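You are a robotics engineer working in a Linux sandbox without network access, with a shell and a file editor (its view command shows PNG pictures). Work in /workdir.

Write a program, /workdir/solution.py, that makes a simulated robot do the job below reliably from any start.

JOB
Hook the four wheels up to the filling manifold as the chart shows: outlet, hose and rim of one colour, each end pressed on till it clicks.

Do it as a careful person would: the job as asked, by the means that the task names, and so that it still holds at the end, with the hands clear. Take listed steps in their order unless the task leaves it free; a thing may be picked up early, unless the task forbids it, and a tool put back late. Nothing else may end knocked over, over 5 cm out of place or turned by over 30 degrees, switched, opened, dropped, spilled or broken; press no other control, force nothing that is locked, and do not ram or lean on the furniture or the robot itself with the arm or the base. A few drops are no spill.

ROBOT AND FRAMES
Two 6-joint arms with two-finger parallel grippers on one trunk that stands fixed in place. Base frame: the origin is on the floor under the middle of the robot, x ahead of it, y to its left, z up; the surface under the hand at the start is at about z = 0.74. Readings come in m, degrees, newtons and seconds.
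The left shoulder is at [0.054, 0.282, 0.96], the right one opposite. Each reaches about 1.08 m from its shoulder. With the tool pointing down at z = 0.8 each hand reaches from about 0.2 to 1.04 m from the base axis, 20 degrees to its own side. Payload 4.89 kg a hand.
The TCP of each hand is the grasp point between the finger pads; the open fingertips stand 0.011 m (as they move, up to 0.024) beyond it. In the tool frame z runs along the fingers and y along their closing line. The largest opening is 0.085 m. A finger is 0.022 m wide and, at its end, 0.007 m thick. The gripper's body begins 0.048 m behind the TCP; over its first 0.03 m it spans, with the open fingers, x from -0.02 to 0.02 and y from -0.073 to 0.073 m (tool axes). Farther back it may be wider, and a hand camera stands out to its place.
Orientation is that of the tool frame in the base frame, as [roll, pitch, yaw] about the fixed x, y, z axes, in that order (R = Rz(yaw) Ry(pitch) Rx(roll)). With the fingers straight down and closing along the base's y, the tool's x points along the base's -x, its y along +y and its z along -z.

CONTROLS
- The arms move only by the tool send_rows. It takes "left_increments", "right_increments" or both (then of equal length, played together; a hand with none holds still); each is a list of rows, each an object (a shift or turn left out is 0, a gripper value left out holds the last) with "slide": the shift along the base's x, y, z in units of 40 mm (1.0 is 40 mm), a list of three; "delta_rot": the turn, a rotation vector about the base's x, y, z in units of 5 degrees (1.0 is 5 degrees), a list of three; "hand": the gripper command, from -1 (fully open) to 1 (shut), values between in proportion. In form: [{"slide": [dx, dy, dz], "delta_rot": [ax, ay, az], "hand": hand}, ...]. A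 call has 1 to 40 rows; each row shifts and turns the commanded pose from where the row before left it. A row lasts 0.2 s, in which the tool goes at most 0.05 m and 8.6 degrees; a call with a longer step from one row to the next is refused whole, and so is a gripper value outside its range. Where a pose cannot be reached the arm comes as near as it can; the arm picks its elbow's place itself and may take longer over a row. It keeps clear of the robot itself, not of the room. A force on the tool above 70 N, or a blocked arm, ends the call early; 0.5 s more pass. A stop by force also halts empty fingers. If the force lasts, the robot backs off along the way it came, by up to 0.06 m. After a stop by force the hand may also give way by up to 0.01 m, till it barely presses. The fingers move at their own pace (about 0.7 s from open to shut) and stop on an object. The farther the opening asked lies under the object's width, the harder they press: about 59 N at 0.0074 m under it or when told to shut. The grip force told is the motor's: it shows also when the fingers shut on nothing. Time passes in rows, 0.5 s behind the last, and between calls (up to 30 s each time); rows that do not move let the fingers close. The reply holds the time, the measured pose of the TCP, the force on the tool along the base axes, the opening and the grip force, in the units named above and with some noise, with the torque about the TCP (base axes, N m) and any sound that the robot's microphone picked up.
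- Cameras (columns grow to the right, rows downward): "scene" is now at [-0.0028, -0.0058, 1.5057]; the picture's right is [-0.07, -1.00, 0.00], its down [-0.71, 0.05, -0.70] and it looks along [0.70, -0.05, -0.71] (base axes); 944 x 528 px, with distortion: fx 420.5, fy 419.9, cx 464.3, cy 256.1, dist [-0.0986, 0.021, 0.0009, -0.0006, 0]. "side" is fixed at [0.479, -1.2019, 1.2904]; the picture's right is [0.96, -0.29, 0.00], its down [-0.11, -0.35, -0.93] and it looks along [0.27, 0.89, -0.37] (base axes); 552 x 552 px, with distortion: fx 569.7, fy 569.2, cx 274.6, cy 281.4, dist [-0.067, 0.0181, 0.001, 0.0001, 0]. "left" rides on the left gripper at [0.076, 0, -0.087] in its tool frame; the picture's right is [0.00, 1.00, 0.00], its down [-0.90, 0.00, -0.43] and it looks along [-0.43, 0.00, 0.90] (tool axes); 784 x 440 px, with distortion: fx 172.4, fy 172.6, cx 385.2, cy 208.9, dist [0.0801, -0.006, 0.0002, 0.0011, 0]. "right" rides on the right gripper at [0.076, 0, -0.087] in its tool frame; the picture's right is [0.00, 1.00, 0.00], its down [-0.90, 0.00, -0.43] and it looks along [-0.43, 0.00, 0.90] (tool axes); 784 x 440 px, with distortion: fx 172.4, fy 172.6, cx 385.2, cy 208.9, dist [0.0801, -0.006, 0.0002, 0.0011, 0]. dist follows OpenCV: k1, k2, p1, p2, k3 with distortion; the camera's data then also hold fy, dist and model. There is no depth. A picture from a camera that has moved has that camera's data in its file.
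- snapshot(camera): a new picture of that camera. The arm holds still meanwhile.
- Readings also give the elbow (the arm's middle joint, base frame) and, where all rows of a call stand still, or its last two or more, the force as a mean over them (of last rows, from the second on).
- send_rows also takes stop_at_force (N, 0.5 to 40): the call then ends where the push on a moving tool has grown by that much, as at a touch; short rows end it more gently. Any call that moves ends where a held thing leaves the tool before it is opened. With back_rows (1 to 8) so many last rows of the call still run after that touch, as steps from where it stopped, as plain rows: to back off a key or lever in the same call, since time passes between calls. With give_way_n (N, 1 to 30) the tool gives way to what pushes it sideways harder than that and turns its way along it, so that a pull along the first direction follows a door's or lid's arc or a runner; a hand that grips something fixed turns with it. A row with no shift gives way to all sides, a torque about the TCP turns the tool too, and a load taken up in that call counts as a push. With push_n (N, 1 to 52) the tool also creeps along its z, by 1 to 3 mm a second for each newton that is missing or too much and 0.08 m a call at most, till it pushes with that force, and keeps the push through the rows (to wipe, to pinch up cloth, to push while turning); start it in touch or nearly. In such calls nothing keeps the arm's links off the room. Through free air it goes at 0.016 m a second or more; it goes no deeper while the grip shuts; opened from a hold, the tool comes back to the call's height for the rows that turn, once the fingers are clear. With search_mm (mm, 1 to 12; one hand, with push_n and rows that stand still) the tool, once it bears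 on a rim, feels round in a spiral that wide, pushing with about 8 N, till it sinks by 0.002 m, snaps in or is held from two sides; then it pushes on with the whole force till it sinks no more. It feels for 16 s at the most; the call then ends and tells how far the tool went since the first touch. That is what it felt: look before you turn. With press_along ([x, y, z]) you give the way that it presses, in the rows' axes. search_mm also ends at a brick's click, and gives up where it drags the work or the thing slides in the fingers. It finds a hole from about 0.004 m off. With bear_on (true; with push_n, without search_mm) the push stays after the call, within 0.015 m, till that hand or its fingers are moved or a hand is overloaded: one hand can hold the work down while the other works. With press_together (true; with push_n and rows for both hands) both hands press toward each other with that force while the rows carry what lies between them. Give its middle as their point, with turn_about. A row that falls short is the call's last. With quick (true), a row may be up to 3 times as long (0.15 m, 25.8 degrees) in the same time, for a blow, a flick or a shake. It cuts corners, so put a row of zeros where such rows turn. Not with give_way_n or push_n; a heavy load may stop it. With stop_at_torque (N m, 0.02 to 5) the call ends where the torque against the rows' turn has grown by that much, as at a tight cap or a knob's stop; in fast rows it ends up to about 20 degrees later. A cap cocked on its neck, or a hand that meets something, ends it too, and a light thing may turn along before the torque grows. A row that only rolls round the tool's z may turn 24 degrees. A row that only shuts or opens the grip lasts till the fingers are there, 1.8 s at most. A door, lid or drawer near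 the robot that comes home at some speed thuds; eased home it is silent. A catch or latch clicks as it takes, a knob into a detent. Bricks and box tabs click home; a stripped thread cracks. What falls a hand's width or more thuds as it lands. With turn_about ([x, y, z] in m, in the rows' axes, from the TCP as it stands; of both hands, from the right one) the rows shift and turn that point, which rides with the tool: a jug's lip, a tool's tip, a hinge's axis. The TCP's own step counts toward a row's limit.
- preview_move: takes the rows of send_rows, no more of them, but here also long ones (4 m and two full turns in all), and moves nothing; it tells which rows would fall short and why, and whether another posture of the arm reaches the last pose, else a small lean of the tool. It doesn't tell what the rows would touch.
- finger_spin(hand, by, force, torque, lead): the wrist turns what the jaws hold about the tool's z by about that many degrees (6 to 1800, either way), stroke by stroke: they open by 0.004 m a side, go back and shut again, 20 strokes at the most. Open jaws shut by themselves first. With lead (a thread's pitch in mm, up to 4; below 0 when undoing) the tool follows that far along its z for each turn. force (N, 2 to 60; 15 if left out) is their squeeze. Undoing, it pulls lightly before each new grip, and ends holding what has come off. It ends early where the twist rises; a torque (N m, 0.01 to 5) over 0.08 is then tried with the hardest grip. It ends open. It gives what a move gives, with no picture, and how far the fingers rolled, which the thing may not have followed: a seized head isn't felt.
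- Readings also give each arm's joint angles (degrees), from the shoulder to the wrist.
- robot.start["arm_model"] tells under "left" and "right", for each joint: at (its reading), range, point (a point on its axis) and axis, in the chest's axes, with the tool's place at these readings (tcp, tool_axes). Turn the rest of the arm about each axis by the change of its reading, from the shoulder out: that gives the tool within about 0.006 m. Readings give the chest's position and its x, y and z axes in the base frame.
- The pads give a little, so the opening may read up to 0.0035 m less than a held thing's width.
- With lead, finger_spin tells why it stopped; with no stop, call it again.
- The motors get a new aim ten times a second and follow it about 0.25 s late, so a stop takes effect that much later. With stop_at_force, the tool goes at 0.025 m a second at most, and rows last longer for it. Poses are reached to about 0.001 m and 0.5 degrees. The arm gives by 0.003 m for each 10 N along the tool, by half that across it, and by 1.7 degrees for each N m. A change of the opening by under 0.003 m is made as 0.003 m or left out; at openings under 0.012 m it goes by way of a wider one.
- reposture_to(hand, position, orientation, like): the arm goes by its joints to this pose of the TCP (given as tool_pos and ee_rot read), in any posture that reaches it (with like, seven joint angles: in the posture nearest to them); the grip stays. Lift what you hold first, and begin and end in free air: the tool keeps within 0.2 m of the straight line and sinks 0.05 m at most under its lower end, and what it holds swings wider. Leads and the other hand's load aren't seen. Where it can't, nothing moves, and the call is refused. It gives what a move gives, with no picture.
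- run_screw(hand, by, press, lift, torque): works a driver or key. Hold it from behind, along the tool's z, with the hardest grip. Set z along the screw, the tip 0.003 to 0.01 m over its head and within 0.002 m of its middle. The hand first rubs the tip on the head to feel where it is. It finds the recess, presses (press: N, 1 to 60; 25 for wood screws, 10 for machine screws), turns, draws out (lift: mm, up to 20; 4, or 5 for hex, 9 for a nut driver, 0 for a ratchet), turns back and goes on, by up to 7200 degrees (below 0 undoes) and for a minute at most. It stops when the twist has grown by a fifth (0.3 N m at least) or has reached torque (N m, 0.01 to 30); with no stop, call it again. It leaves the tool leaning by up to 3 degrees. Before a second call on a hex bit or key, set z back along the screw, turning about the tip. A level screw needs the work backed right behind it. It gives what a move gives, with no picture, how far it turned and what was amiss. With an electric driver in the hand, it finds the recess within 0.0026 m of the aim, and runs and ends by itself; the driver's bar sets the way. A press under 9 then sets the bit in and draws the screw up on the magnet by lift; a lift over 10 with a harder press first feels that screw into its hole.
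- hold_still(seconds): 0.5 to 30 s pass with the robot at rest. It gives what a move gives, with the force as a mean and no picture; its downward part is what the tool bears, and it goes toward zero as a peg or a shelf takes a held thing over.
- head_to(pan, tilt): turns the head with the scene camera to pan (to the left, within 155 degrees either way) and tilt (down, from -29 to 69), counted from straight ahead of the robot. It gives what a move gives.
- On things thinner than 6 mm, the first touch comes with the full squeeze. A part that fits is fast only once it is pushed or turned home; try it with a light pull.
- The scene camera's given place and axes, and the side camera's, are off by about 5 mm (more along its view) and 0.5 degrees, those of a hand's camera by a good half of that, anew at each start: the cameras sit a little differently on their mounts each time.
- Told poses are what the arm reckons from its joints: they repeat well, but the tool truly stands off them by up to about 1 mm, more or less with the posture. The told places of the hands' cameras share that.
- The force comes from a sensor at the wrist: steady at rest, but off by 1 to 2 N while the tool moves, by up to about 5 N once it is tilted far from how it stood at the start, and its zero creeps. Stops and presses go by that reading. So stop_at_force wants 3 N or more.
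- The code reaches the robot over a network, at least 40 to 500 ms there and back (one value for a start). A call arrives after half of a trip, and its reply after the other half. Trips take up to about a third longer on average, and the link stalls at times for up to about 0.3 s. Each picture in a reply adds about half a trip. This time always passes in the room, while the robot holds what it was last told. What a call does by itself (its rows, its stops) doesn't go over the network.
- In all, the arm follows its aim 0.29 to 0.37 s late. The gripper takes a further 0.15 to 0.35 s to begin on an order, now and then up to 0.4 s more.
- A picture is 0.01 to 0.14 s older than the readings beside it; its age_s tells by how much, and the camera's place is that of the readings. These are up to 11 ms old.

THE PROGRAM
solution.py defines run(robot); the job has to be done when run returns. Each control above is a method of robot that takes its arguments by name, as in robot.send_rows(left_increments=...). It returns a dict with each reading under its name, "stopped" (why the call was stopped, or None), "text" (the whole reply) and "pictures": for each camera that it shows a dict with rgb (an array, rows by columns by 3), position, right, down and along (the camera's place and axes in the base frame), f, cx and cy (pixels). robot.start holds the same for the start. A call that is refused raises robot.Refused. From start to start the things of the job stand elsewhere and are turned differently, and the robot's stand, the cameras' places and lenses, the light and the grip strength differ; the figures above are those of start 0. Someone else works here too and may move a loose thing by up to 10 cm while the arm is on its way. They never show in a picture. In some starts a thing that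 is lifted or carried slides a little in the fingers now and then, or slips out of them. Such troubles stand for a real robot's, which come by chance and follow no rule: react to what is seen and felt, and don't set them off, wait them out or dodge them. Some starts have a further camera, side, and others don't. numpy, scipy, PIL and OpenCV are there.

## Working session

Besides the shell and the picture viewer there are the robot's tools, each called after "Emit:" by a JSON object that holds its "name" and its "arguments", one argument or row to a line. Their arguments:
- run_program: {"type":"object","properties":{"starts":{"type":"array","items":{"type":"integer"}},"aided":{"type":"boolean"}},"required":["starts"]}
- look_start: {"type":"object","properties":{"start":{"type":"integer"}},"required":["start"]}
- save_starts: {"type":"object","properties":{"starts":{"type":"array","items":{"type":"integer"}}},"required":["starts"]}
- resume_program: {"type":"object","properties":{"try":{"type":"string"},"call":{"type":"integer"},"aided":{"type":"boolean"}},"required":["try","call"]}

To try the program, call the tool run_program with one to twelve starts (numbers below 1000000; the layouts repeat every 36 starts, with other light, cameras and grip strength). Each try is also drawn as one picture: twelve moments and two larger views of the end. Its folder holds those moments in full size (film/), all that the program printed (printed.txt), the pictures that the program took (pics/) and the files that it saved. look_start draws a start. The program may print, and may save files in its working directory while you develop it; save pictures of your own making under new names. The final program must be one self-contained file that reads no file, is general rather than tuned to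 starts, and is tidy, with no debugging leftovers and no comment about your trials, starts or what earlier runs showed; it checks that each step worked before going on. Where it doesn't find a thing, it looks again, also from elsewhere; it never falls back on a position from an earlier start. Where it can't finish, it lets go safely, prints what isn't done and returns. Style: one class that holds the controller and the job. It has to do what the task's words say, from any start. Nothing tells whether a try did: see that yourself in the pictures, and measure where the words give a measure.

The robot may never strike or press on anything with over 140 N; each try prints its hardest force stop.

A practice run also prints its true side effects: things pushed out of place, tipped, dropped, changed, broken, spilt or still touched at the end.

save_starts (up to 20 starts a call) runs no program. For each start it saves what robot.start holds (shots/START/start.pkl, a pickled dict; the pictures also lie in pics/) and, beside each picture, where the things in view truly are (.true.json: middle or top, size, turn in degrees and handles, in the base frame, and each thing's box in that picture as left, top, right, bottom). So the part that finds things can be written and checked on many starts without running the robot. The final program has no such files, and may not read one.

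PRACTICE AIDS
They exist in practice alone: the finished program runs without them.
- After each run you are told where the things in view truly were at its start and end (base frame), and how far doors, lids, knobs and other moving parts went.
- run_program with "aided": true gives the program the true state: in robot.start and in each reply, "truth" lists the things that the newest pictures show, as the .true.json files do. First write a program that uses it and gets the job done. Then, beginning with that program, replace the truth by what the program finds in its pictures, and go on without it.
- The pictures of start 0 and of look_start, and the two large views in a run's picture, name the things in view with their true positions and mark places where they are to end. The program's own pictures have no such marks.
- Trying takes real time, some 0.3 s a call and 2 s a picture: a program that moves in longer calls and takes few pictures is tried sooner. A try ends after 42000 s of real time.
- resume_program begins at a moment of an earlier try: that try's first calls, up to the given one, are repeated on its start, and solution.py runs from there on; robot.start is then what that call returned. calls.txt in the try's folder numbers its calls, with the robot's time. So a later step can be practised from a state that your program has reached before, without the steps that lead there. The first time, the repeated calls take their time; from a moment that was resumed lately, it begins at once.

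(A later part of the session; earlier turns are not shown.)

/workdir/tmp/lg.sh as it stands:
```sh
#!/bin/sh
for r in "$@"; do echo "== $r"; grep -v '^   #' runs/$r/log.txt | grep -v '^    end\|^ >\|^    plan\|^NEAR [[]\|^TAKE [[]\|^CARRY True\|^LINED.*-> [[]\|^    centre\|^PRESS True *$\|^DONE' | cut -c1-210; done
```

```bash
cd /workdir && for s in 40 44 46 47 49 52 55 110 111 67 53; do tmp/lg.sh 026_start$s | grep -v '^SURVEY True' | cut -c1-150; done
```

```text
== 026_start40
STEP 1 right blue plug cost 1.7 | grasp c0.1 slant 45 open 0.036 az -83 at [ 0.73 -0.15  0.75] | seat az -70 c0.0 | hang False land [ 0.72 -0.28]
STEP 2 right blue chuck cost 0.5 | grasp c0.0 slant 45 open 0.036 az 54 at [ 0.74 -0.28  0.76] | seat az 90 c0.0 | hang False land [ 0.8  -0.07]
STEP 3 right green chuck cost 0.3 | grasp c0.1 slant 45 open 0.036 az 88 at [ 0.65 -0.3   0.75] | seat az 110 c0.0 | hang False land [0.68 0.03]
STEP 4 left yellow hose cost 2.5 | grasp c0.7 slant 90 open 0.036 az -86 at [0.73 0.27 0.74] beyond 0.06 | hang False to [0.73 0.44 0.78] az -90
LAID
STEP 5 left green plug cost 1.6 | grasp c0.8 slant 55 open 0.036 az -66 at [0.7  0.04 0.75] | seat az -10 c0.0 | hang False land [ 0.82 -0.32]
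STEP 6 left yellow plug cost 6.6 | grasp c0.1 slant 45 open 0.036 az -91 at [0.72 0.48 0.75] | seat az -110 c0.0 | hang True land [ 0.67 -0.21]
STEP 7 left yellow chuck cost 1.1 | grasp c0.6 slant 55 open 0.036 az 20 at [ 0.68 -0.23  0.75] | seat az -90 c0.0 | hang False land [ 0.8  -0.02]
STEP 8 left red chuck cost 4.3 | grasp c0.1 slant 45 open 0.036 az 86 at [ 0.64 -0.13  0.75] | seat az -110 c0.0 | hang True land [ 0.66 -0.14]
INCOMPLETE 8 ['red plug']
INCOMPLETE 14 ['red plug']
STEP 9 left red hose cost 7.5 | grasp c0.1 slant 90 open 0.036 az 12 at [0.62 0.14 0.77] beyond 0.24 | hang False to [0.76 0.05 0.82] az 72
LAID
STEP 10 left red plug cost 1.4 | grasp c0.6 slant 55 open 0.036 az 2 at [ 0.61 -0.06  0.75] | seat az 10 c0.0 | hang False land [0.81 0.21]
real 2299.008924484253 cpu 139.566030534
== 026_start44
STEP 1 left blue plug cost 2.5 | grasp c2.1 slant 65 open 0.027 az -95 at [ 0.73 -0.07  0.75] | seat az -110 c0.0 | hang False land [ 0.71 -0.23]
STEP 2 right blue chuck cost 0.5 | grasp c0.0 slant 45 open 0.036 az 61 at [ 0.71 -0.23  0.77] | seat az 90 c0.0 | hang False land [ 0.8  -0.02]
STEP 3 left yellow plug cost 7.4 | grasp c0.6 slant 55 open 0.036 az -101 at [0.81 0.44 0.75] | seat az -110 c0.0 | hang True land [ 0.71 -0.18]
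STEP 4 right yellow chuck cost 3.5 | grasp c0.2 slant 45 open 0.036 az 80 at [ 0.68 -0.19  0.76] | seat az -10 c0.0 | hang False land [0.8  0.03]
PRESS True [('yellow', 'chuck')]
STEP 5 left yellow chuck RESEAT cost 0.1 az -90
RESEATED True
STEP 6 right green chuck cost 0.8 | grasp c0.1 slant 45 open 0.036 az 85 at [ 0.65 -0.37  0.75] | seat az 110 c0.0 | hang False land [0.69 0.02]
STEP 7 left green plug cost 1.7 | grasp c0.8 slant 55 open 0.036 az -78 at [0.7  0.07 0.75] | seat az -10 c0.0 | hang False land [ 0.82 -0.27]
STEP 8 left red chuck cost 3.1 | grasp c0.1 slant 45 open 0.036 az 85 at [ 0.65 -0.19  0.75] | seat az -110 c0.0 | hang True land [ 0.68 -0.04]
STEP 9 left red plug cost 1.1 | grasp c0.1 slant 45 open 0.036 az 55 at [ 0.64 -0.03  0.75] | seat az 0 c0.0 | hang False land [0.83 0.31]
real 1873.2845878601074 cpu 129.193917509
== 026_start46
STEP 1 right blue plug cost 1.8 | grasp c0.1 slant 45 open 0.036 az -91 at [ 0.72 -0.09  0.75] | seat az -70 c0.0 | hang False land [ 0.71 -0.23]
STEP 2 right blue chuck cost 0.5 | grasp c0.0 slant 45 open 0.036 az 47 at [ 0.73 -0.23  0.76] | seat az 90 c0.0 | hang False land [ 0.8  -0.03]
STEP 3 right green chuck cost 0.6 | grasp c0.1 slant 45 open 0.036 az 87 at [ 0.67 -0.36  0.75] | seat az 110 c0.0 | hang False land [0.69 0.04]
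STEP 4 left green plug cost 2.5 | grasp c1.6 slant 55 open 0.027 az -71 at [0.71 0.08 0.75] | seat az -10 c0.0 | hang False land [ 0.81 -0.28]
STEP 5 left yellow plug cost 6.4 | grasp c0.1 slant 45 open 0.036 az -96 at [0.78 0.45 0.75] | seat az -120 c0.0 | hang True land [ 0.67 -0.16]
STEP 6 left yellow hose cost 2.0 | grasp c0.2 slant 90 open 0.036 az 48 at [ 0.68 -0.16  0.8 ] beyond 0.06 | hang False to [ 0.7  -0.15  0.79] az 60
LAID
STEP 7 right yellow chuck cost 6.7 | grasp c3.8 slant 55 open 0.036 az 46 at [ 0.68 -0.19  0.75] | seat az -20 c0.0 | hang False land [0.8  0.02]
PRESS True [('yellow', 'chuck')]
STEP 8 left yellow chuck RESEAT cost 1.0 az -90
RESEATED True
STEP 9 left red chuck cost 3.7 | grasp c0.1 slant 45 open 0.036 az 92 at [ 0.66 -0.12  0.75] | seat az -110 c0.0 | hang True land [ 0.67 -0.09]
STEP 10 left red plug cost 1.2 | grasp c0.1 slant 45 open 0.036 az 52 at [ 0.63 -0.08  0.75] | seat az 0 c0.0 | hang False land [0.81 0.26]
real 2188.3869302272797 cpu 146.449129986
== 026_start47
STEP 1 left blue plug cost 0.8 | grasp c0.6 slant 55 open 0.036 az -94 at [ 0.72 -0.06  0.75] | seat az -110 c0.0 | hang False land [ 0.71 -0.23]
STEP 2 right blue chuck cost 0.5 | grasp c0.0 slant 45 open 0.036 az 63 at [ 0.72 -0.24  0.77] | seat az 90 c0.0 | hang False land [ 0.8  -0.03]
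STEP 3 left yellow chuck cost 5.7 | grasp c0.9 slant 45 open 0.027 az 89 at [0.72 0.09 0.75] | seat az -90 c0.0 | hang True land [ 0.71 -0.03]
STEP 4 left yellow plug cost 0.2 | grasp c0.1 slant 45 open 0.036 az 16 at [ 0.75 -0.06  0.78] | seat az 0 c0.0 | hang False land [0.9  0.09]
STEP 5 left red plug cost 7.1 | grasp c0.6 slant 55 open 0.036 az -92 at [0.67 0.42 0.75] | seat az 10 c0.0 | hang True land [0.76 0.45]
STEP 6 left red chuck cost 0.1 | grasp c0.1 slant 45 open 0.036 az -81 at [0.85 0.42 0.75] | seat az -100 c0.0 | hang False land [0.8  0.07]
STEP 7 right green chuck cost 0.3 | grasp c0.1 slant 45 open 0.036 az 88 at [ 0.67 -0.26  0.75] | seat az 110 c0.0 | hang False land [0.69 0.09]
STEP 8 left green hose cost 2.2 | grasp c0.3 slant 90 open 0.036 az -60 at [0.75 0.01 0.75] beyond 0.06 | hang False to [0.71 0.06 0.77] az -72
LAID
STEP 9 left green plug cost 1.3 | grasp c0.1 slant 45 open 0.036 az -73 at [0.69 0.12 0.75] | seat az 0 c0.0 | hang False land [ 0.81 -0.27]
real 2031.2096536159515 cpu 148.677629282
== 026_start49
STEP 1 left blue plug cost 3.2 | grasp c2.1 slant 55 open 0.036 az -89 at [ 0.73 -0.01  0.75] | seat az -110 c0.0 | hang False land [ 0.72 -0.23]
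STEP 2 right blue chuck cost 0.5 | grasp c0.0 slant 45 open 0.036 az 61 at [ 0.72 -0.24  0.76] | seat az 90 c0.0 | hang False land [ 0.8  -0.02]
STEP 3 right green chuck cost 1.6 | grasp c0.1 slant 45 open 0.036 az 91 at [ 0.69 -0.39  0.75] | seat az 110 c0.0 | hang False land [0.69 0.01]
CARRY False
FAILED
STEP 4 left yellow chuck cost 5.5 | grasp c0.1 slant 45 open 0.036 az 84 at [0.74 0.1  0.75] | seat az -90 c0.0 | hang True land [ 0.73 -0.04]
INCOMPLETE 8 ['yellow plug']
INCOMPLETE 14 ['yellow plug']
STEP 5 left yellow hose cost 3.7 | grasp c0.4 slant 90 open 0.036 az -16 at [ 0.8  -0.02  0.89] beyond 0.09 | hang False to [0.74 0.15 0.81] az -18
CARRY False
RETRACED
LAID
INCOMPLETE 8 ['yellow plug']
INCOMPLETE 14 ['yellow plug']
STEP 6 right yellow hose cost 5.0 | grasp c0.6 slant 90 open 0.036 az 61 at [ 0.78 -0.04  0.88] beyond 0.09 | hang False to [0.74 0.15 0.81] az -18
LAID
STEP 7 left yellow plug cost 0.3 | grasp c0.1 slant 45 open 0.036 az -58 at [0.68 0.16 0.76] | seat az 0 c0.0 | hang False land [0.91 0.1 ]
STEP 8 right green chuck cost 2.1 | grasp c0.1 slant 45 open 0.036 az 92 at [ 0.69 -0.39  0.75] | seat az 110 c0.0 | hang False land [0.69 0.  ]
STEP 9 left green plug cost 3.4 | grasp c2.2 slant 45 open 0.027 az -91 at [0.69 0.05 0.75] | seat az 0 c0.0 | hang False land [ 0.81 -0.26]
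STEP 10 left red chuck cost 4.4 | grasp c0.1 slant 45 open 0.036 az 88 at [ 0.67 -0.12  0.75] | seat az -100 c0.0 | hang True land [ 0.69 -0.16]
STEP 11 left red plug cost 1.3 | grasp c0.1 slant 45 open 0.036 az 47 at [ 0.61 -0.13  0.75] | seat az 0 c0.0 | hang False land [0.81 0.21]
CARRY False
FAILED
INCOMPLETE 8 ['red plug']
INCOMPLETE 14 ['red plug']
STEP 12 left red hose cost 8.4 | grasp c0.1 slant 90 open 0.036 az -5 at [0.62 0.18 0.77] beyond 0.27 | hang False to [0.76 0.07 0.85] az 72
LAID
STEP 13 left red plug cost 1.5 | grasp c0.1 slant 45 open 0.036 az -53 at [0.63 0.06 0.75] | seat az 0 c0.0 | hang False land [0.81 0.21]
real 2453.4425189495087 cpu 234.908182586
== 026_start52
STEP 1 left yellow plug cost 5.1 | grasp c1.2 slant 45 open 0.036 az -99 at [0.8  0.45 0.75] | seat az 70 c0.0 | hang True land [0.71 0.23]
STEP 2 left yellow hose cost 4.2 | grasp c0.4 slant 90 open 0.036 az -17 at [0.82 0.18 0.8 ] beyond 0.12 | hang False to [ 0.74 -0.11  0.84] az 66
LAID
STEP 3 left yellow chuck cost 0.9 | grasp c0.0 slant 45 open 0.036 az 91 at [ 0.7  -0.15  0.76] | seat az -90 c0.0 | hang False land [0.8  0.03]
STEP 4 right blue chuck cost 5.2 | grasp c0.1 slant 45 open 0.036 az 91 at [ 0.74 -0.42  0.75] | seat az 90 c0.0 | hang True land [ 0.71 -0.  ]
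STEP 5 left blue plug cost 0.4 | grasp c0.2 slant 45 open 0.036 az -19 at [0.75 0.04 0.76] | seat az 0 c0.1 | hang False land [ 0.91 -0.1 ]
STEP 6 right green chuck cost 1.8 | grasp c0.1 slant 45 open 0.036 az 87 at [ 0.66 -0.37  0.75] | seat az 110 c0.0 | hang False land [0.68 0.02]
STEP 7 left green plug cost 1.5 | grasp c0.7 slant 55 open 0.036 az -72 at [0.69 0.07 0.75] | seat az -10 c0.0 | hang False land [ 0.82 -0.26]
STEP 8 left red chuck cost 3.8 | grasp c0.1 slant 45 open 0.036 az 86 at [ 0.65 -0.1   0.75] | seat az -100 c0.0 | hang True land [ 0.7 -0.1]
STEP 9 left red plug cost 1.2 | grasp c0.1 slant 45 open 0.036 az 56 at [ 0.64 -0.07  0.75] | seat az 0 c0.0 | hang False land [0.81 0.27]
real 2231.1108253002167 cpu 150.754260727
== 026_start55
STEP 1 left yellow plug cost 4.1 | grasp c0.1 slant 45 open 0.036 az -85 at [0.69 0.4  0.75] | seat az 70 c0.0 | hang True land [0.71 0.23]
STEP 2 left yellow hose cost 4.7 | grasp c0.9 slant 90 open 0.036 az -14 at [0.83 0.18 0.8 ] beyond 0.12 | hang False to [0.73 0.15 0.84] az -60
LAID
STEP 3 left yellow chuck cost 1.1 | grasp c0.6 slant 55 open 0.036 az -9 at [0.72 0.21 0.75] | seat az -90 c0.0 | hang False land [0.8  0.02]
CARRY False
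FAILED
STEP 4 left yellow chuck cost 1.9 | grasp c1.2 slant 55 open 0.036 az -13 at [0.74 0.22 0.75] | seat az -90 c0.0 | hang False land [0.8  0.02]
STEP 5 right blue chuck cost 4.3 | grasp c0.3 slant 45 open 0.036 az 93 at [ 0.75 -0.42  0.75] | seat az 100 c0.0 | hang True land [0.71 0.04]
STEP 6 left blue plug cost 0.7 | grasp c0.0 slant 45 open 0.036 az -53 at [0.74 0.08 0.77] | seat az 0 c0.0 | hang False land [ 0.89 -0.09]
STEP 7 right green chuck cost 0.5 | grasp c0.1 slant 45 open 0.036 az 89 at [ 0.68 -0.34  0.75] | seat az 110 c0.0 | hang False land [0.69 0.05]
STEP 8 left green plug cost 1.7 | grasp c0.8 slant 55 open 0.036 az -70 at [0.7  0.09 0.75] | seat az -10 c0.0 | hang False land [ 0.81 -0.27]
STEP 9 left red chuck cost 3.7 | grasp c0.1 slant 45 open 0.036 az 90 at [ 0.63 -0.16  0.75] | seat az -110 c0.0 | hang True land [ 0.67 -0.09]
STEP 10 left red plug cost 2.3 | grasp c0.1 slant 45 open 0.036 az 53 at [ 0.63 -0.08  0.75] | seat az -20 c0.4 | hang False land [0.82 0.27]
PRESS True [('red', 'plug')]
STEP 11 left red plug RESEAT cost 2.4 az -80
RESEATED False
STEP 12 right red plug RESEAT cost 1.6 az -10
RESEATED True
real 2556.8336379528046 cpu 171.605850327
== 026_start110
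STEP 1 right yellow plug cost 4.4 | grasp c0.1 slant 45 open 0.036 az -86 at [0.69 0.38 0.75] | seat az 110 c0.0 | hang False land [0.71 0.13]
STEP 2 left yellow hose cost 5.1 | grasp c1.5 slant 65 open 0.036 az 46 at [0.79 0.09 0.81] beyond 0.12 | hang False to [ 0.74 -0.15  0.84] az 66
LAID
STEP 3 left yellow chuck cost 2.1 | grasp c1.7 slant 45 open 0.027 az 38 at [ 0.7  -0.23  0.75] | seat az -90 c0.0 | hang False land [ 0.8  -0.02]
STEP 4 right blue plug cost 9.0 | grasp c3.1 slant 65 open 0.027 az -90 at [ 0.73 -0.07  0.75] | seat az 100 c0.2 | hang True land [0.69 0.12]
STEP 5 right blue chuck cost 0.4 | grasp c0.0 slant 45 open 0.036 az -58 at [0.7  0.15 0.76] | seat az 100 c0.0 | hang False land [ 0.8  -0.07]
STEP 6 right green chuck cost 1.9 | grasp c0.1 slant 45 open 0.036 az 104 at [ 0.68 -0.31  0.75] | seat az 110 c0.0 | hang False land [0.65 0.03]
STEP 7 right red hose cost 3.1 | grasp c0.7 slant 90 open 0.036 az 69 at [ 0.64 -0.17  0.74] beyond 0.06 | hang False to [ 0.73 -0.53  0.78] az 90
LAID
STEP 8 left green hose cost 2.1 | grasp c0.0 slant 90 open 0.036 az 19 at [ 0.71 -0.11  0.75] beyond 0.06 | hang False to [0.71 0.01 0.77] az -72
LAID
STEP 9 left green plug cost 1.3 | grasp c0.2 slant 45 open 0.036 az -73 at [0.7  0.06 0.75] | seat az 0 c0.0 | hang False land [ 0.82 -0.32]
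STEP 10 left red plug cost 2.2 | grasp c0.6 slant 55 open 0.036 az -77 at [ 0.63 -0.1   0.75] | seat az -100 c0.0 | hang False land [ 0.7  -0.35]
STEP 11 right red hose cost 3.8 | grasp c0.9 slant 90 open 0.036 az 60 at [ 0.74 -0.26  0.75] beyond 0.09 | hang False to [ 0.7  -0.27  0.78] az 72
LAID
STEP 12 right red chuck cost 1.1 | grasp c0.1 slant 45 open 0.036 az 74 at [ 0.68 -0.35  0.75] | seat az -10 c0.0 | hang False land [0.8  0.03]
real 2617.3275785446167 cpu 188.546214233
== 026_start111
STEP 1 right green chuck cost 9.5 | grasp c0.1 slant 45 open 0.036 az 88 at [ 0.71 -0.24  0.75] | seat az 90 c0.0 | hang True land [0.71 0.17]
STEP 2 left green plug cost 1.8 | grasp c1.8 slant 45 open 0.036 az -46 at [0.68 0.14 0.75] | seat az -80 c0.0 | hang False land [ 0.87 -0.18]
STEP 3 left blue plug cost 2.2 | grasp c1.0 slant 65 open 0.036 az -82 at [ 0.76 -0.    0.75] | seat az -100 c0.5 | hang False land [ 0.76 -0.13]
STEP 4 right blue chuck cost 2.1 | grasp c0.5 slant 55 open 0.036 az 61 at [ 0.77 -0.14  0.76] | seat az 80 c0.0 | hang False land [0.85 0.07]
STEP 5 left yellow plug cost 5.9 | grasp c0.1 slant 45 open 0.036 az -96 at [0.8  0.51 0.75] | seat az -110 c0.0 | hang True land [ 0.73 -0.07]
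TAKE None 0.0355
FAILED
STEP 6 left yellow chuck cost 6.3 | grasp c1.4 slant 45 open 0.027 az 86 at [0.77 0.18 0.75] | seat az -90 c0.0 | hang True land [0.76 0.05]
INCOMPLETE 8 ['yellow plug']
INCOMPLETE 14 ['yellow plug']
STEP 7 left yellow hose cost 5.1 | grasp c1.9 slant 65 open 0.036 az -59 at [0.84 0.08 0.86] beyond 0.09 | hang False to [0.82 0.3  0.82] az -42
LAID
STEP 8 left yellow plug cost 1.4 | grasp c0.8 slant 55 open 0.036 az -77 at [0.79 0.29 0.75] | seat az 10 c0.0 | hang False land [0.95 0.19]
PRESS True [('yellow', 'plug')]
STEP 9 left yellow plug RESEAT cost 0.2 az -80
RESEATED True
STEP 10 left red chuck cost 3.5 | grasp c0.1 slant 45 open 0.036 az 91 at [ 0.69 -0.05  0.75] | seat az -100 c0.0 | hang True land [0.75 0.01]
STEP 11 left red plug cost 1.2 | grasp c0.1 slant 45 open 0.036 az 59 at [0.7  0.02 0.75] | seat az 0 c0.0 | hang False land [0.86 0.37]
real 2455.5130467414856 cpu 175.379774615
== 026_start67
STEP 1 left yellow plug cost 4.4 | grasp c0.1 slant 45 open 0.036 az -85 at [0.71 0.36 0.75] | seat az 60 c0.0 | hang True land [0.71 0.18]
STEP 2 left yellow hose cost 4.6 | grasp c0.8 slant 90 open 0.036 az -10 at [0.82 0.13 0.8 ] beyond 0.12 | hang False to [0.74 0.11 0.84] az -66
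LAID
STEP 3 left yellow chuck cost 2.3 | grasp c1.8 slant 55 open 0.036 az -14 at [0.74 0.17 0.75] | seat az -90 c0.0 | hang False land [ 0.8  -0.02]
STEP 4 right red hose cost 2.7 | grasp c0.7 slant 90 open 0.036 az 72 at [ 0.69 -0.14  0.74] beyond 0.06 | hang False to [ 0.71 -0.53  0.78] az 90
LAID
STEP 5 left blue plug cost 7.6 | grasp c2.1 slant 65 open 0.027 az -87 at [ 0.73 -0.07  0.75] | seat az -10 c0.0 | hang False land [ 0.74 -0.29]
STEP 6 right blue hose cost 3.4 | grasp c0.4 slant 90 open 0.036 az 21 at [ 0.83 -0.23  0.81] beyond 0.09 | hang False to [ 0.75 -0.24  0.81] az 72
LAID
STEP 7 right blue chuck cost 0.6 | grasp c0.1 slant 45 open 0.036 az 61 at [ 0.73 -0.31  0.76] | seat az 90 c0.0 | hang False land [ 0.8  -0.07]
STEP 8 right red chuck cost 7.9 | grasp c0.1 slant 45 open 0.036 az 91 at [ 0.7  -0.58  0.75] | seat az -10 c0.0 | hang True land [ 0.7  -0.15]
CARRY False
FAILED
STEP 9 right green chuck cost 0.3 | grasp c0.1 slant 45 open 0.036 az 89 at [ 0.63 -0.35  0.75] | seat az 110 c0.0 | hang False land [0.69 0.03]
STEP 10 left green plug cost 1.8 | grasp c1.0 slant 65 open 0.036 az -71 at [0.7  0.02 0.75] | seat az -10 c0.0 | hang False land [ 0.83 -0.33]
STEP 11 left red plug cost 3.9 | grasp c1.1 slant 65 open 0.036 az -51 at [ 0.74 -0.12  0.75] | seat az -70 c0.0 | hang False land [ 0.71 -0.35]
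STEP 12 right red hose cost 6.4 | grasp c0.8 slant 90 open 0.036 az 58 at [ 0.79 -0.2   0.81] beyond 0.18 | hang False to [ 0.75 -0.19  0.78] az 78
LAID
STEP 13 left red chuck cost 6.0 | grasp c5.7 slant 45 open 0.036 az -105 at [ 0.74 -0.24  0.76] | seat az -110 c0.0 | hang False land [0.8  0.03]
TAKE None 0.0356
FAILED
STEP 14 left red chuck cost 6.1 | grasp c5.6 slant 45 open 0.036 az -121 at [ 0.73 -0.25  0.76] | seat az -110 c0.0 | hang False land [0.8  0.03]
NEAR None None
TAKE None 0.0356
FAILED
STEP 15 left red hose cost 5.1 | grasp c1.8 slant 65 open 0.036 az 4 at [ 0.68 -0.28  0.81] beyond 0.09 | hang False to [0.71 0.32 0.77] az -72
CARRY False
RETRACED
LAID
STEP 16 left red chuck cost 1.6 | grasp c0.1 slant 45 open 0.036 az 101 at [ 0.6  -0.3   0.75] | seat az -120 c0.0 | hang False land [0.8  0.03]
real 3065.1364924907684 cpu 273.832756641
== 026_start53
STEP 1 left blue plug cost 1.7 | grasp c1.0 slant 45 open 0.036 az -89 at [0.72 0.06 0.75] | seat az -110 c0.0 | hang False land [ 0.73 -0.19]
STEP 2 right blue chuck cost 0.6 | grasp c0.1 slant 45 open 0.036 az 60 at [ 0.74 -0.19  0.77] | seat az 90 c0.0 | hang False land [0.8  0.02]
STEP 3 right green chuck cost 0.8 | grasp c0.1 slant 45 open 0.036 az 88 at [ 0.67 -0.21  0.75] | seat az 110 c0.0 | hang False land [0.7  0.15]
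STEP 4 left yellow hose cost 3.0 | grasp c0.7 slant 90 open 0.036 az -90 at [0.75 0.43 0.74] beyond 0.06 | hang False to [0.72 0.53 0.78] az -90
LAID
STEP 5 left green plug cost 1.2 | grasp c0.1 slant 45 open 0.036 az -78 at [0.71 0.15 0.75] | seat az 0 c0.0 | hang False land [ 0.82 -0.21]
PRESS True [('green', 'plug')]
STEP 6 right green plug RESEAT cost 0.1 az 80
RESEATED True
STEP 7 left yellow chuck cost 5.6 | grasp c0.6 slant 55 open 0.036 az 95 at [0.72 0.24 0.75] | seat az -90 c0.0 | hang True land [0.71 0.06]
STEP 8 left yellow plug cost 0.4 | grasp c0.2 slant 45 open 0.036 az 10 at [0.74 0.01 0.76] | seat az 0 c0.0 | hang False land [0.91 0.15]
STEP 9 left red chuck cost 3.3 | grasp c0.1 slant 45 open 0.036 az 85 at [ 0.64 -0.07  0.75] | seat az -110 c0.0 | hang True land [ 0.67 -0.04]
STEP 10 left red plug cost 1.2 | grasp c0.1 slant 45 open 0.036 az 57 at [ 0.64 -0.04  0.75] | seat az 0 c0.0 | hang False land [0.82 0.32]
real 2277.3183867931366 cpu 144.905837571
```

```bash
cd /workdir && wc -l src/* && cat build.sh && cat src/a_head* && cat src/d_arm*
```

```text
  157 src/a_head.py
  188 src/b_vision.py
  110 src/c_find.py
  280 src/c_find2.py
   69 src/d_arm.py
  458 src/e_plan.py
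  430 src/f_job.py
 1692 total
#!/bin/sh
cd /workdir
if [ "$1" = final ]; then cat src/*.py > solution.py; else cat src/*.py tmp/dev_tail.py tmp/dev_job.py > solution.py; [ -n "$1" ] && echo "$1" >> solution.py; fi
python -c "exec(open('solution.py').read())"
"""Hooks four wheels up to a filling manifold: outlet, hose and rim of one colour.

The hand cameras find the outlets, the valves and the hose ends by fitting their known shapes to
pictures from several places. Each end is taken with the tool leaning against its axis, stood
upright over its socket and pressed on until it is heard to snap.
"""
from collections import Counter
from functools import lru_cache
from itertools import permutations, product
from types import SimpleNamespace as Record

import cv2
import numpy as np
from scipy.ndimage import gaussian_filter1d, map_coordinates
from scipy.optimize import least_squares
from scipy.sparse.csgraph import connected_components, dijkstra, minimum_spanning_tree
from scipy.spatial import cKDTree
from scipy.spatial.transform import Rotation

UP = np.array([0.0, 0.0, 1.0])
DOWN = -UP
SIDE = {"left": 1, "right": -1}

# Paint: hue in degrees, hue tolerance as a slope, chroma of the pure paint.
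PAINT = {"red": (1, 0.25, 0.60), "yellow": (47, 0.22, 0.62), "green": (138, 0.25, 0.50), "blue": (222, 0.11, 0.54)}
USUAL_GREY = 0.6

# Sizes of the work, in metres.
TABLE = 0.74
TYRE_RADIUS, TYRE_TOP = 0.081, TABLE + 0.046
RIM_RADIUS, RIM_TOP = 0.060, TABLE + 0.042
VALVE_OFFSET, VALVE_TOP = 0.034, TABLE + 0.078
STEM_LENGTH = 0.056
OUTLET_PITCH, OUTLET_TOP = 0.05, TABLE + 0.068
GRIP_WIDTH, FERRULE_WIDTH, HOSE_WIDTH = 0.018, 0.0104, 0.007

# Hose ends, along their axis from the middle of the coloured grip: parts as (from, to, radius,
# material), the tip, the shoulder between grip and ferrule, the grip's height once it is seated,
# and the least depths that the tip reaches inside its socket at a touch, a light and a firm push.
FITTING = {
    "plug": Record(tip=0.0355, shoulder=-0.0125, seated=OUTLET_TOP + 0.0205, entry=(0.003, 0.0022, 0.005), parts=[
        (-0.032, -0.023, 0.0038, "paint"), (-0.023, -0.0125, 0.0052, "steel"), (-0.0125, 0.0125, 0.0092, "paint"),
        (0.0125, 0.0205, 0.0083, "steel"), (0.0205, 0.0355, 0.0036, "steel")]),
    "chuck": Record(tip=0.0225, shoulder=-0.0105, seated=VALVE_TOP + 0.013, entry=(0.0016, 0.0004, 0.0018), parts=[
        (-0.03, -0.021, 0.0038, "paint"), (-0.021, -0.0105, 0.0052, "steel"), (-0.0105, 0.0105, 0.0092, "paint"),
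        (0.0105, 0.022, 0.0085, "brass")]),
}
ENDS = list(product(PAINT, FITTING))
INNER_HOSE, OUTER_HOSE = 0.30, 0.44

CARRY = TABLE + 0.165
GOOD_FIT = 0.45
APPROACH = 0.055
OPEN, LET_GO = 0.085, 0.032
ROW_SHIFT, ROW_TURN = 0.035, 8.0

# The hand camera as built, in the tool frame: its place and its right, down and along axes.
CAMERA_PLACE = np.array([0.0757, 0.0, -0.0862])
CAMERA_AXES = np.array([[0, 1, 0], [-0.9027, 0, -0.4303], [-0.4303, 0, 0.9027]])

# Straight edges of the open gripper's outline on its +y side, in the tool frame.
GRIPPER_EDGES = np.array([
    [[0.00778, 0.04354, 0.01196], [0.0081, 0.04946, 0.01183]],
    [[-0.00638, 0.04298, 0.01178], [0.00586, 0.04308, 0.01202]],
    [[-0.01325, 0.04381, -0.0227], [-0.01355, 0.04411, 0.00785]],
    [[0.0181, 0.02117, -0.05858], [0.01787, 0.03015, -0.0481]],
    [[0.00801, 0.00914, -0.04697], [0.00794, 0.01521, -0.04693]],
    [[0.00486, 0.00182, -0.04693], [0.00758, 0.00732, -0.04695]],
    [[0.00838, 0.05089, 0.01009], [0.00842, 0.0509, 0.00493]],
])


# ---------------------------------------------------------------- geometry

def unit(v):
    v = np.asarray(v, float)
    return v / max(np.linalg.norm(v), 1e-12)


def level(azimuth):
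    """The horizontal unit vector at an azimuth in degrees."""
    return np.array([np.cos(np.radians(azimuth)), np.sin(np.radians(azimuth)), 0.0])


def azimuth_of(v):
    return np.degrees(np.arctan2(v[1], v[0]))


def wrap(angle):
    return (angle + 180) % 360 - 180


def turn(axis, degrees):
    return Rotation.from_rotvec(unit(axis) * np.radians(degrees)).as_matrix()


def frame(z, toward_x):
    """The rotation with this z axis whose x axis lies as near as it can to toward_x."""
    z = unit(z)
    x = unit(toward_x - z * (z @ toward_x))
    return np.column_stack([x, np.cross(z, x), z])


def across(axis):
    """Two unit vectors square to the axis; the first is the one that points most upward."""
    return frame(axis, UP if abs(axis[2]) < 0.999 else level(0)).T[:2]


def at_height(point, z):
    return np.array([point[0], point[1], z])


CIRCLE = np.column_stack([np.cos(np.arange(16) * np.pi / 8), np.sin(np.arange(16) * np.pi / 8)])
DIRECTIONS = np.array([np.sqrt(1 - z * z) * level(137.508 * i) + z * UP for i, z in enumerate(np.linspace(-1, 1, 500))])


def cone(origin, axis, start, end, radius, end_radius=None):
    """Points on both end circles of a round part."""
    ring = 1.013 * CIRCLE @ across(axis)
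    return np.vstack([origin + axis * start + ring * radius, origin + axis * end + ring * (end_radius or radius)])


def finger_reach(opening):
    """How far the fingertips stand beyond the TCP."""
    return 0.024 - 0.013 * (max(opening - 0.01, 0) / 0.075) ** 2


def gripper_blocks(opening):
    """The gripper as blocks in the tool frame, each (z, x from, x to, y from, y to) at both its ends."""
    w, tip = opening / 2, finger_reach(opening)
    knee = -0.068 - 0.6 * (0.024 - tip)
    finger = [
        [(tip, -0.011, 0.011, w, w + 0.007), (tip - 0.0375, -0.011, 0.011, w, w + 0.007)],
        [(tip - 0.007, -0.009, 0.009, w + 0.005, w + 0.012), (tip - 0.042, -0.011, 0.011, w + 0.005, w + 0.015)],
        [(tip - 0.041, -0.014, 0.014, w, w + 0.032), (knee, -0.014, 0.014, 0.03, 0.069 + 0.05 * w)],
        [(tip - 0.043, -0.0195, 0.0195, w, w + 0.014), (-0.062, -0.0195, 0.0195, 0.007, 0.03)],
        [(knee, -0.014, 0.014, 0.03, 0.069), (-0.095, -0.014, 0.014, 0.03, 0.045 + 0.5 * w)],
    ]
    mirrored = [[(z, x0, x1, -y1, -y0) for z, x0, x1, y0, y1 in block] for block in finger]
    return finger + mirrored + [
        [(-0.048, -0.014, 0.014, -0.022, 0.022), (-0.092, -0.022, 0.022, -0.04, 0.04)],
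        [(-0.092, -0.036, 0.036, -0.036, 0.036), (-0.16, -0.036, 0.036, -0.036, 0.036)],
        [(-0.08, -0.061, -0.035, -0.019, 0.019), (-0.126, -0.061, -0.035, -0.019, 0.019)],
        [(-0.08, 0.068, 0.092, -0.021, 0.021), (-0.12, 0.04, 0.102, -0.021, 0.021)],
    ]


def block_points(block, spacing):
    """A grid of points through a block."""
    ends = np.array(block)
    counts = [int(size / spacing) + 2 for size in
              (np.ptp(ends[:, 0]), np.max(ends[:, 2] - ends[:, 1]), np.max(ends[:, 4] - ends[:, 3]))]
    s, u, v = (g.ravel() for g in np.meshgrid(*(np.linspace(0, 1, n) for n in counts)))
    z, x0, x1, y0, y1 = (ends[0] + s[:, None] * (ends[1] - ends[0])).T
    return np.column_stack([x0 + u * (x1 - x0), y0 + v * (y1 - y0), z])



# ---------------------------------------------------------------- the arms

def leaning(azimuth, lean):
    """The tool pointing down with its camera looking toward an azimuth, leaning that way by some degrees."""
    return turn(UP, azimuth) @ turn((0, 1, 0), -lean) @ np.diag([-1.0, 1.0, -1.0])


def posture(hand, position, rotation):
    """The arm at a pose: its wrist angles, the middles of its wrist joints and the reach it has to spare."""
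    side, z = SIDE[hand], rotation[:, 2]
    last = position - 0.2418 * z
    from_base = last - (0.06, 0.42 * side, 0.96)
    heading = azimuth_of(from_base) + side * np.degrees(np.arcsin(min(0.134 / np.hypot(*from_base[:2]), 1)))
    ahead, left = level(heading), level(heading + 90)
    link = unit(np.cross(z, left))
    middle = last - 0.1 * link
    span = np.hypot((from_base - 0.1 * link) @ ahead, middle[2] - 0.96)
    angles = np.degrees([np.radians(heading), np.arctan2(link[2], link @ ahead), np.arcsin(z @ left),
                         np.arctan2(np.cross(link, rotation[:, 0]) @ z, -link @ rotation[:, 0])])
    return Record(angles=angles, joints=np.array([last, middle, middle + 0.127 * side * left]), spare=0.817 - span)


def wrist_rotation(angles):
    """The tool's rotation at the wrist angles that posture gives."""
    heading, pitch, sway, roll = angles
    return (Rotation.from_euler("ZYX", [heading, -pitch, sway], degrees=True).as_matrix()
            @ turn(UP, roll) @ np.diag([-1.0, 1.0, -1.0]))


def reachable(hand, position, rotation, spare=0.012):
    arm = posture(hand, position, rotation)
    _, pitch, sway, roll = arm.angles
    return arm.spare > spare and abs(pitch) < 95 and -72 < sway * SIDE[hand] < 51 and abs(roll) < 168


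def within_reach(hand, pose):
    """The pose, drawn in toward the shoulder as far as the arm's reach asks."""
    position, rotation = pose
    inward = unit(np.array([0.06, 0.42 * SIDE[hand], position[2]]) - position)
    for _ in range(60):
        if posture(hand, position, rotation).spare > 0.014:
            break
        position = position + 0.01 * inward
    return position, rotation


def between(hand, start, end, step):
    """Poses from one to another, a row apart, with the wrist's joints turning evenly."""
    first, last = posture(hand, *start).angles, posture(hand, *end).angles
    count = 1 + int(max(np.linalg.norm(end[0] - start[0]) / step, np.abs(last - first).sum() / ROW_TURN))
    return [(start[0] + (end[0] - start[0]) * part, wrist_rotation(first + (last - first) * part))
            for part in np.arange(1, count + 1) / count]


def path_through(hand, poses, step):
    """Poses a row apart that lead through some given ones."""
    return poses[:1] + [pose for start, end in zip(poses, poses[1:]) for pose in between(hand, start, end, step)]


def rows_through(poses):
    return [{"slide": ((p1 - p0) / 0.04).tolist(),
             "delta_rot": (Rotation.from_matrix(r1 @ r0.T).as_rotvec(degrees=True) / 5).tolist()}
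            for (p0, r0), (p1, r1) in zip(poses, poses[1:])]


def grip_value(opening):
    return float(np.interp(opening, [0, 0.0195, 0.0405, OPEN], [1, 0.55, 0.05, -1]))
```

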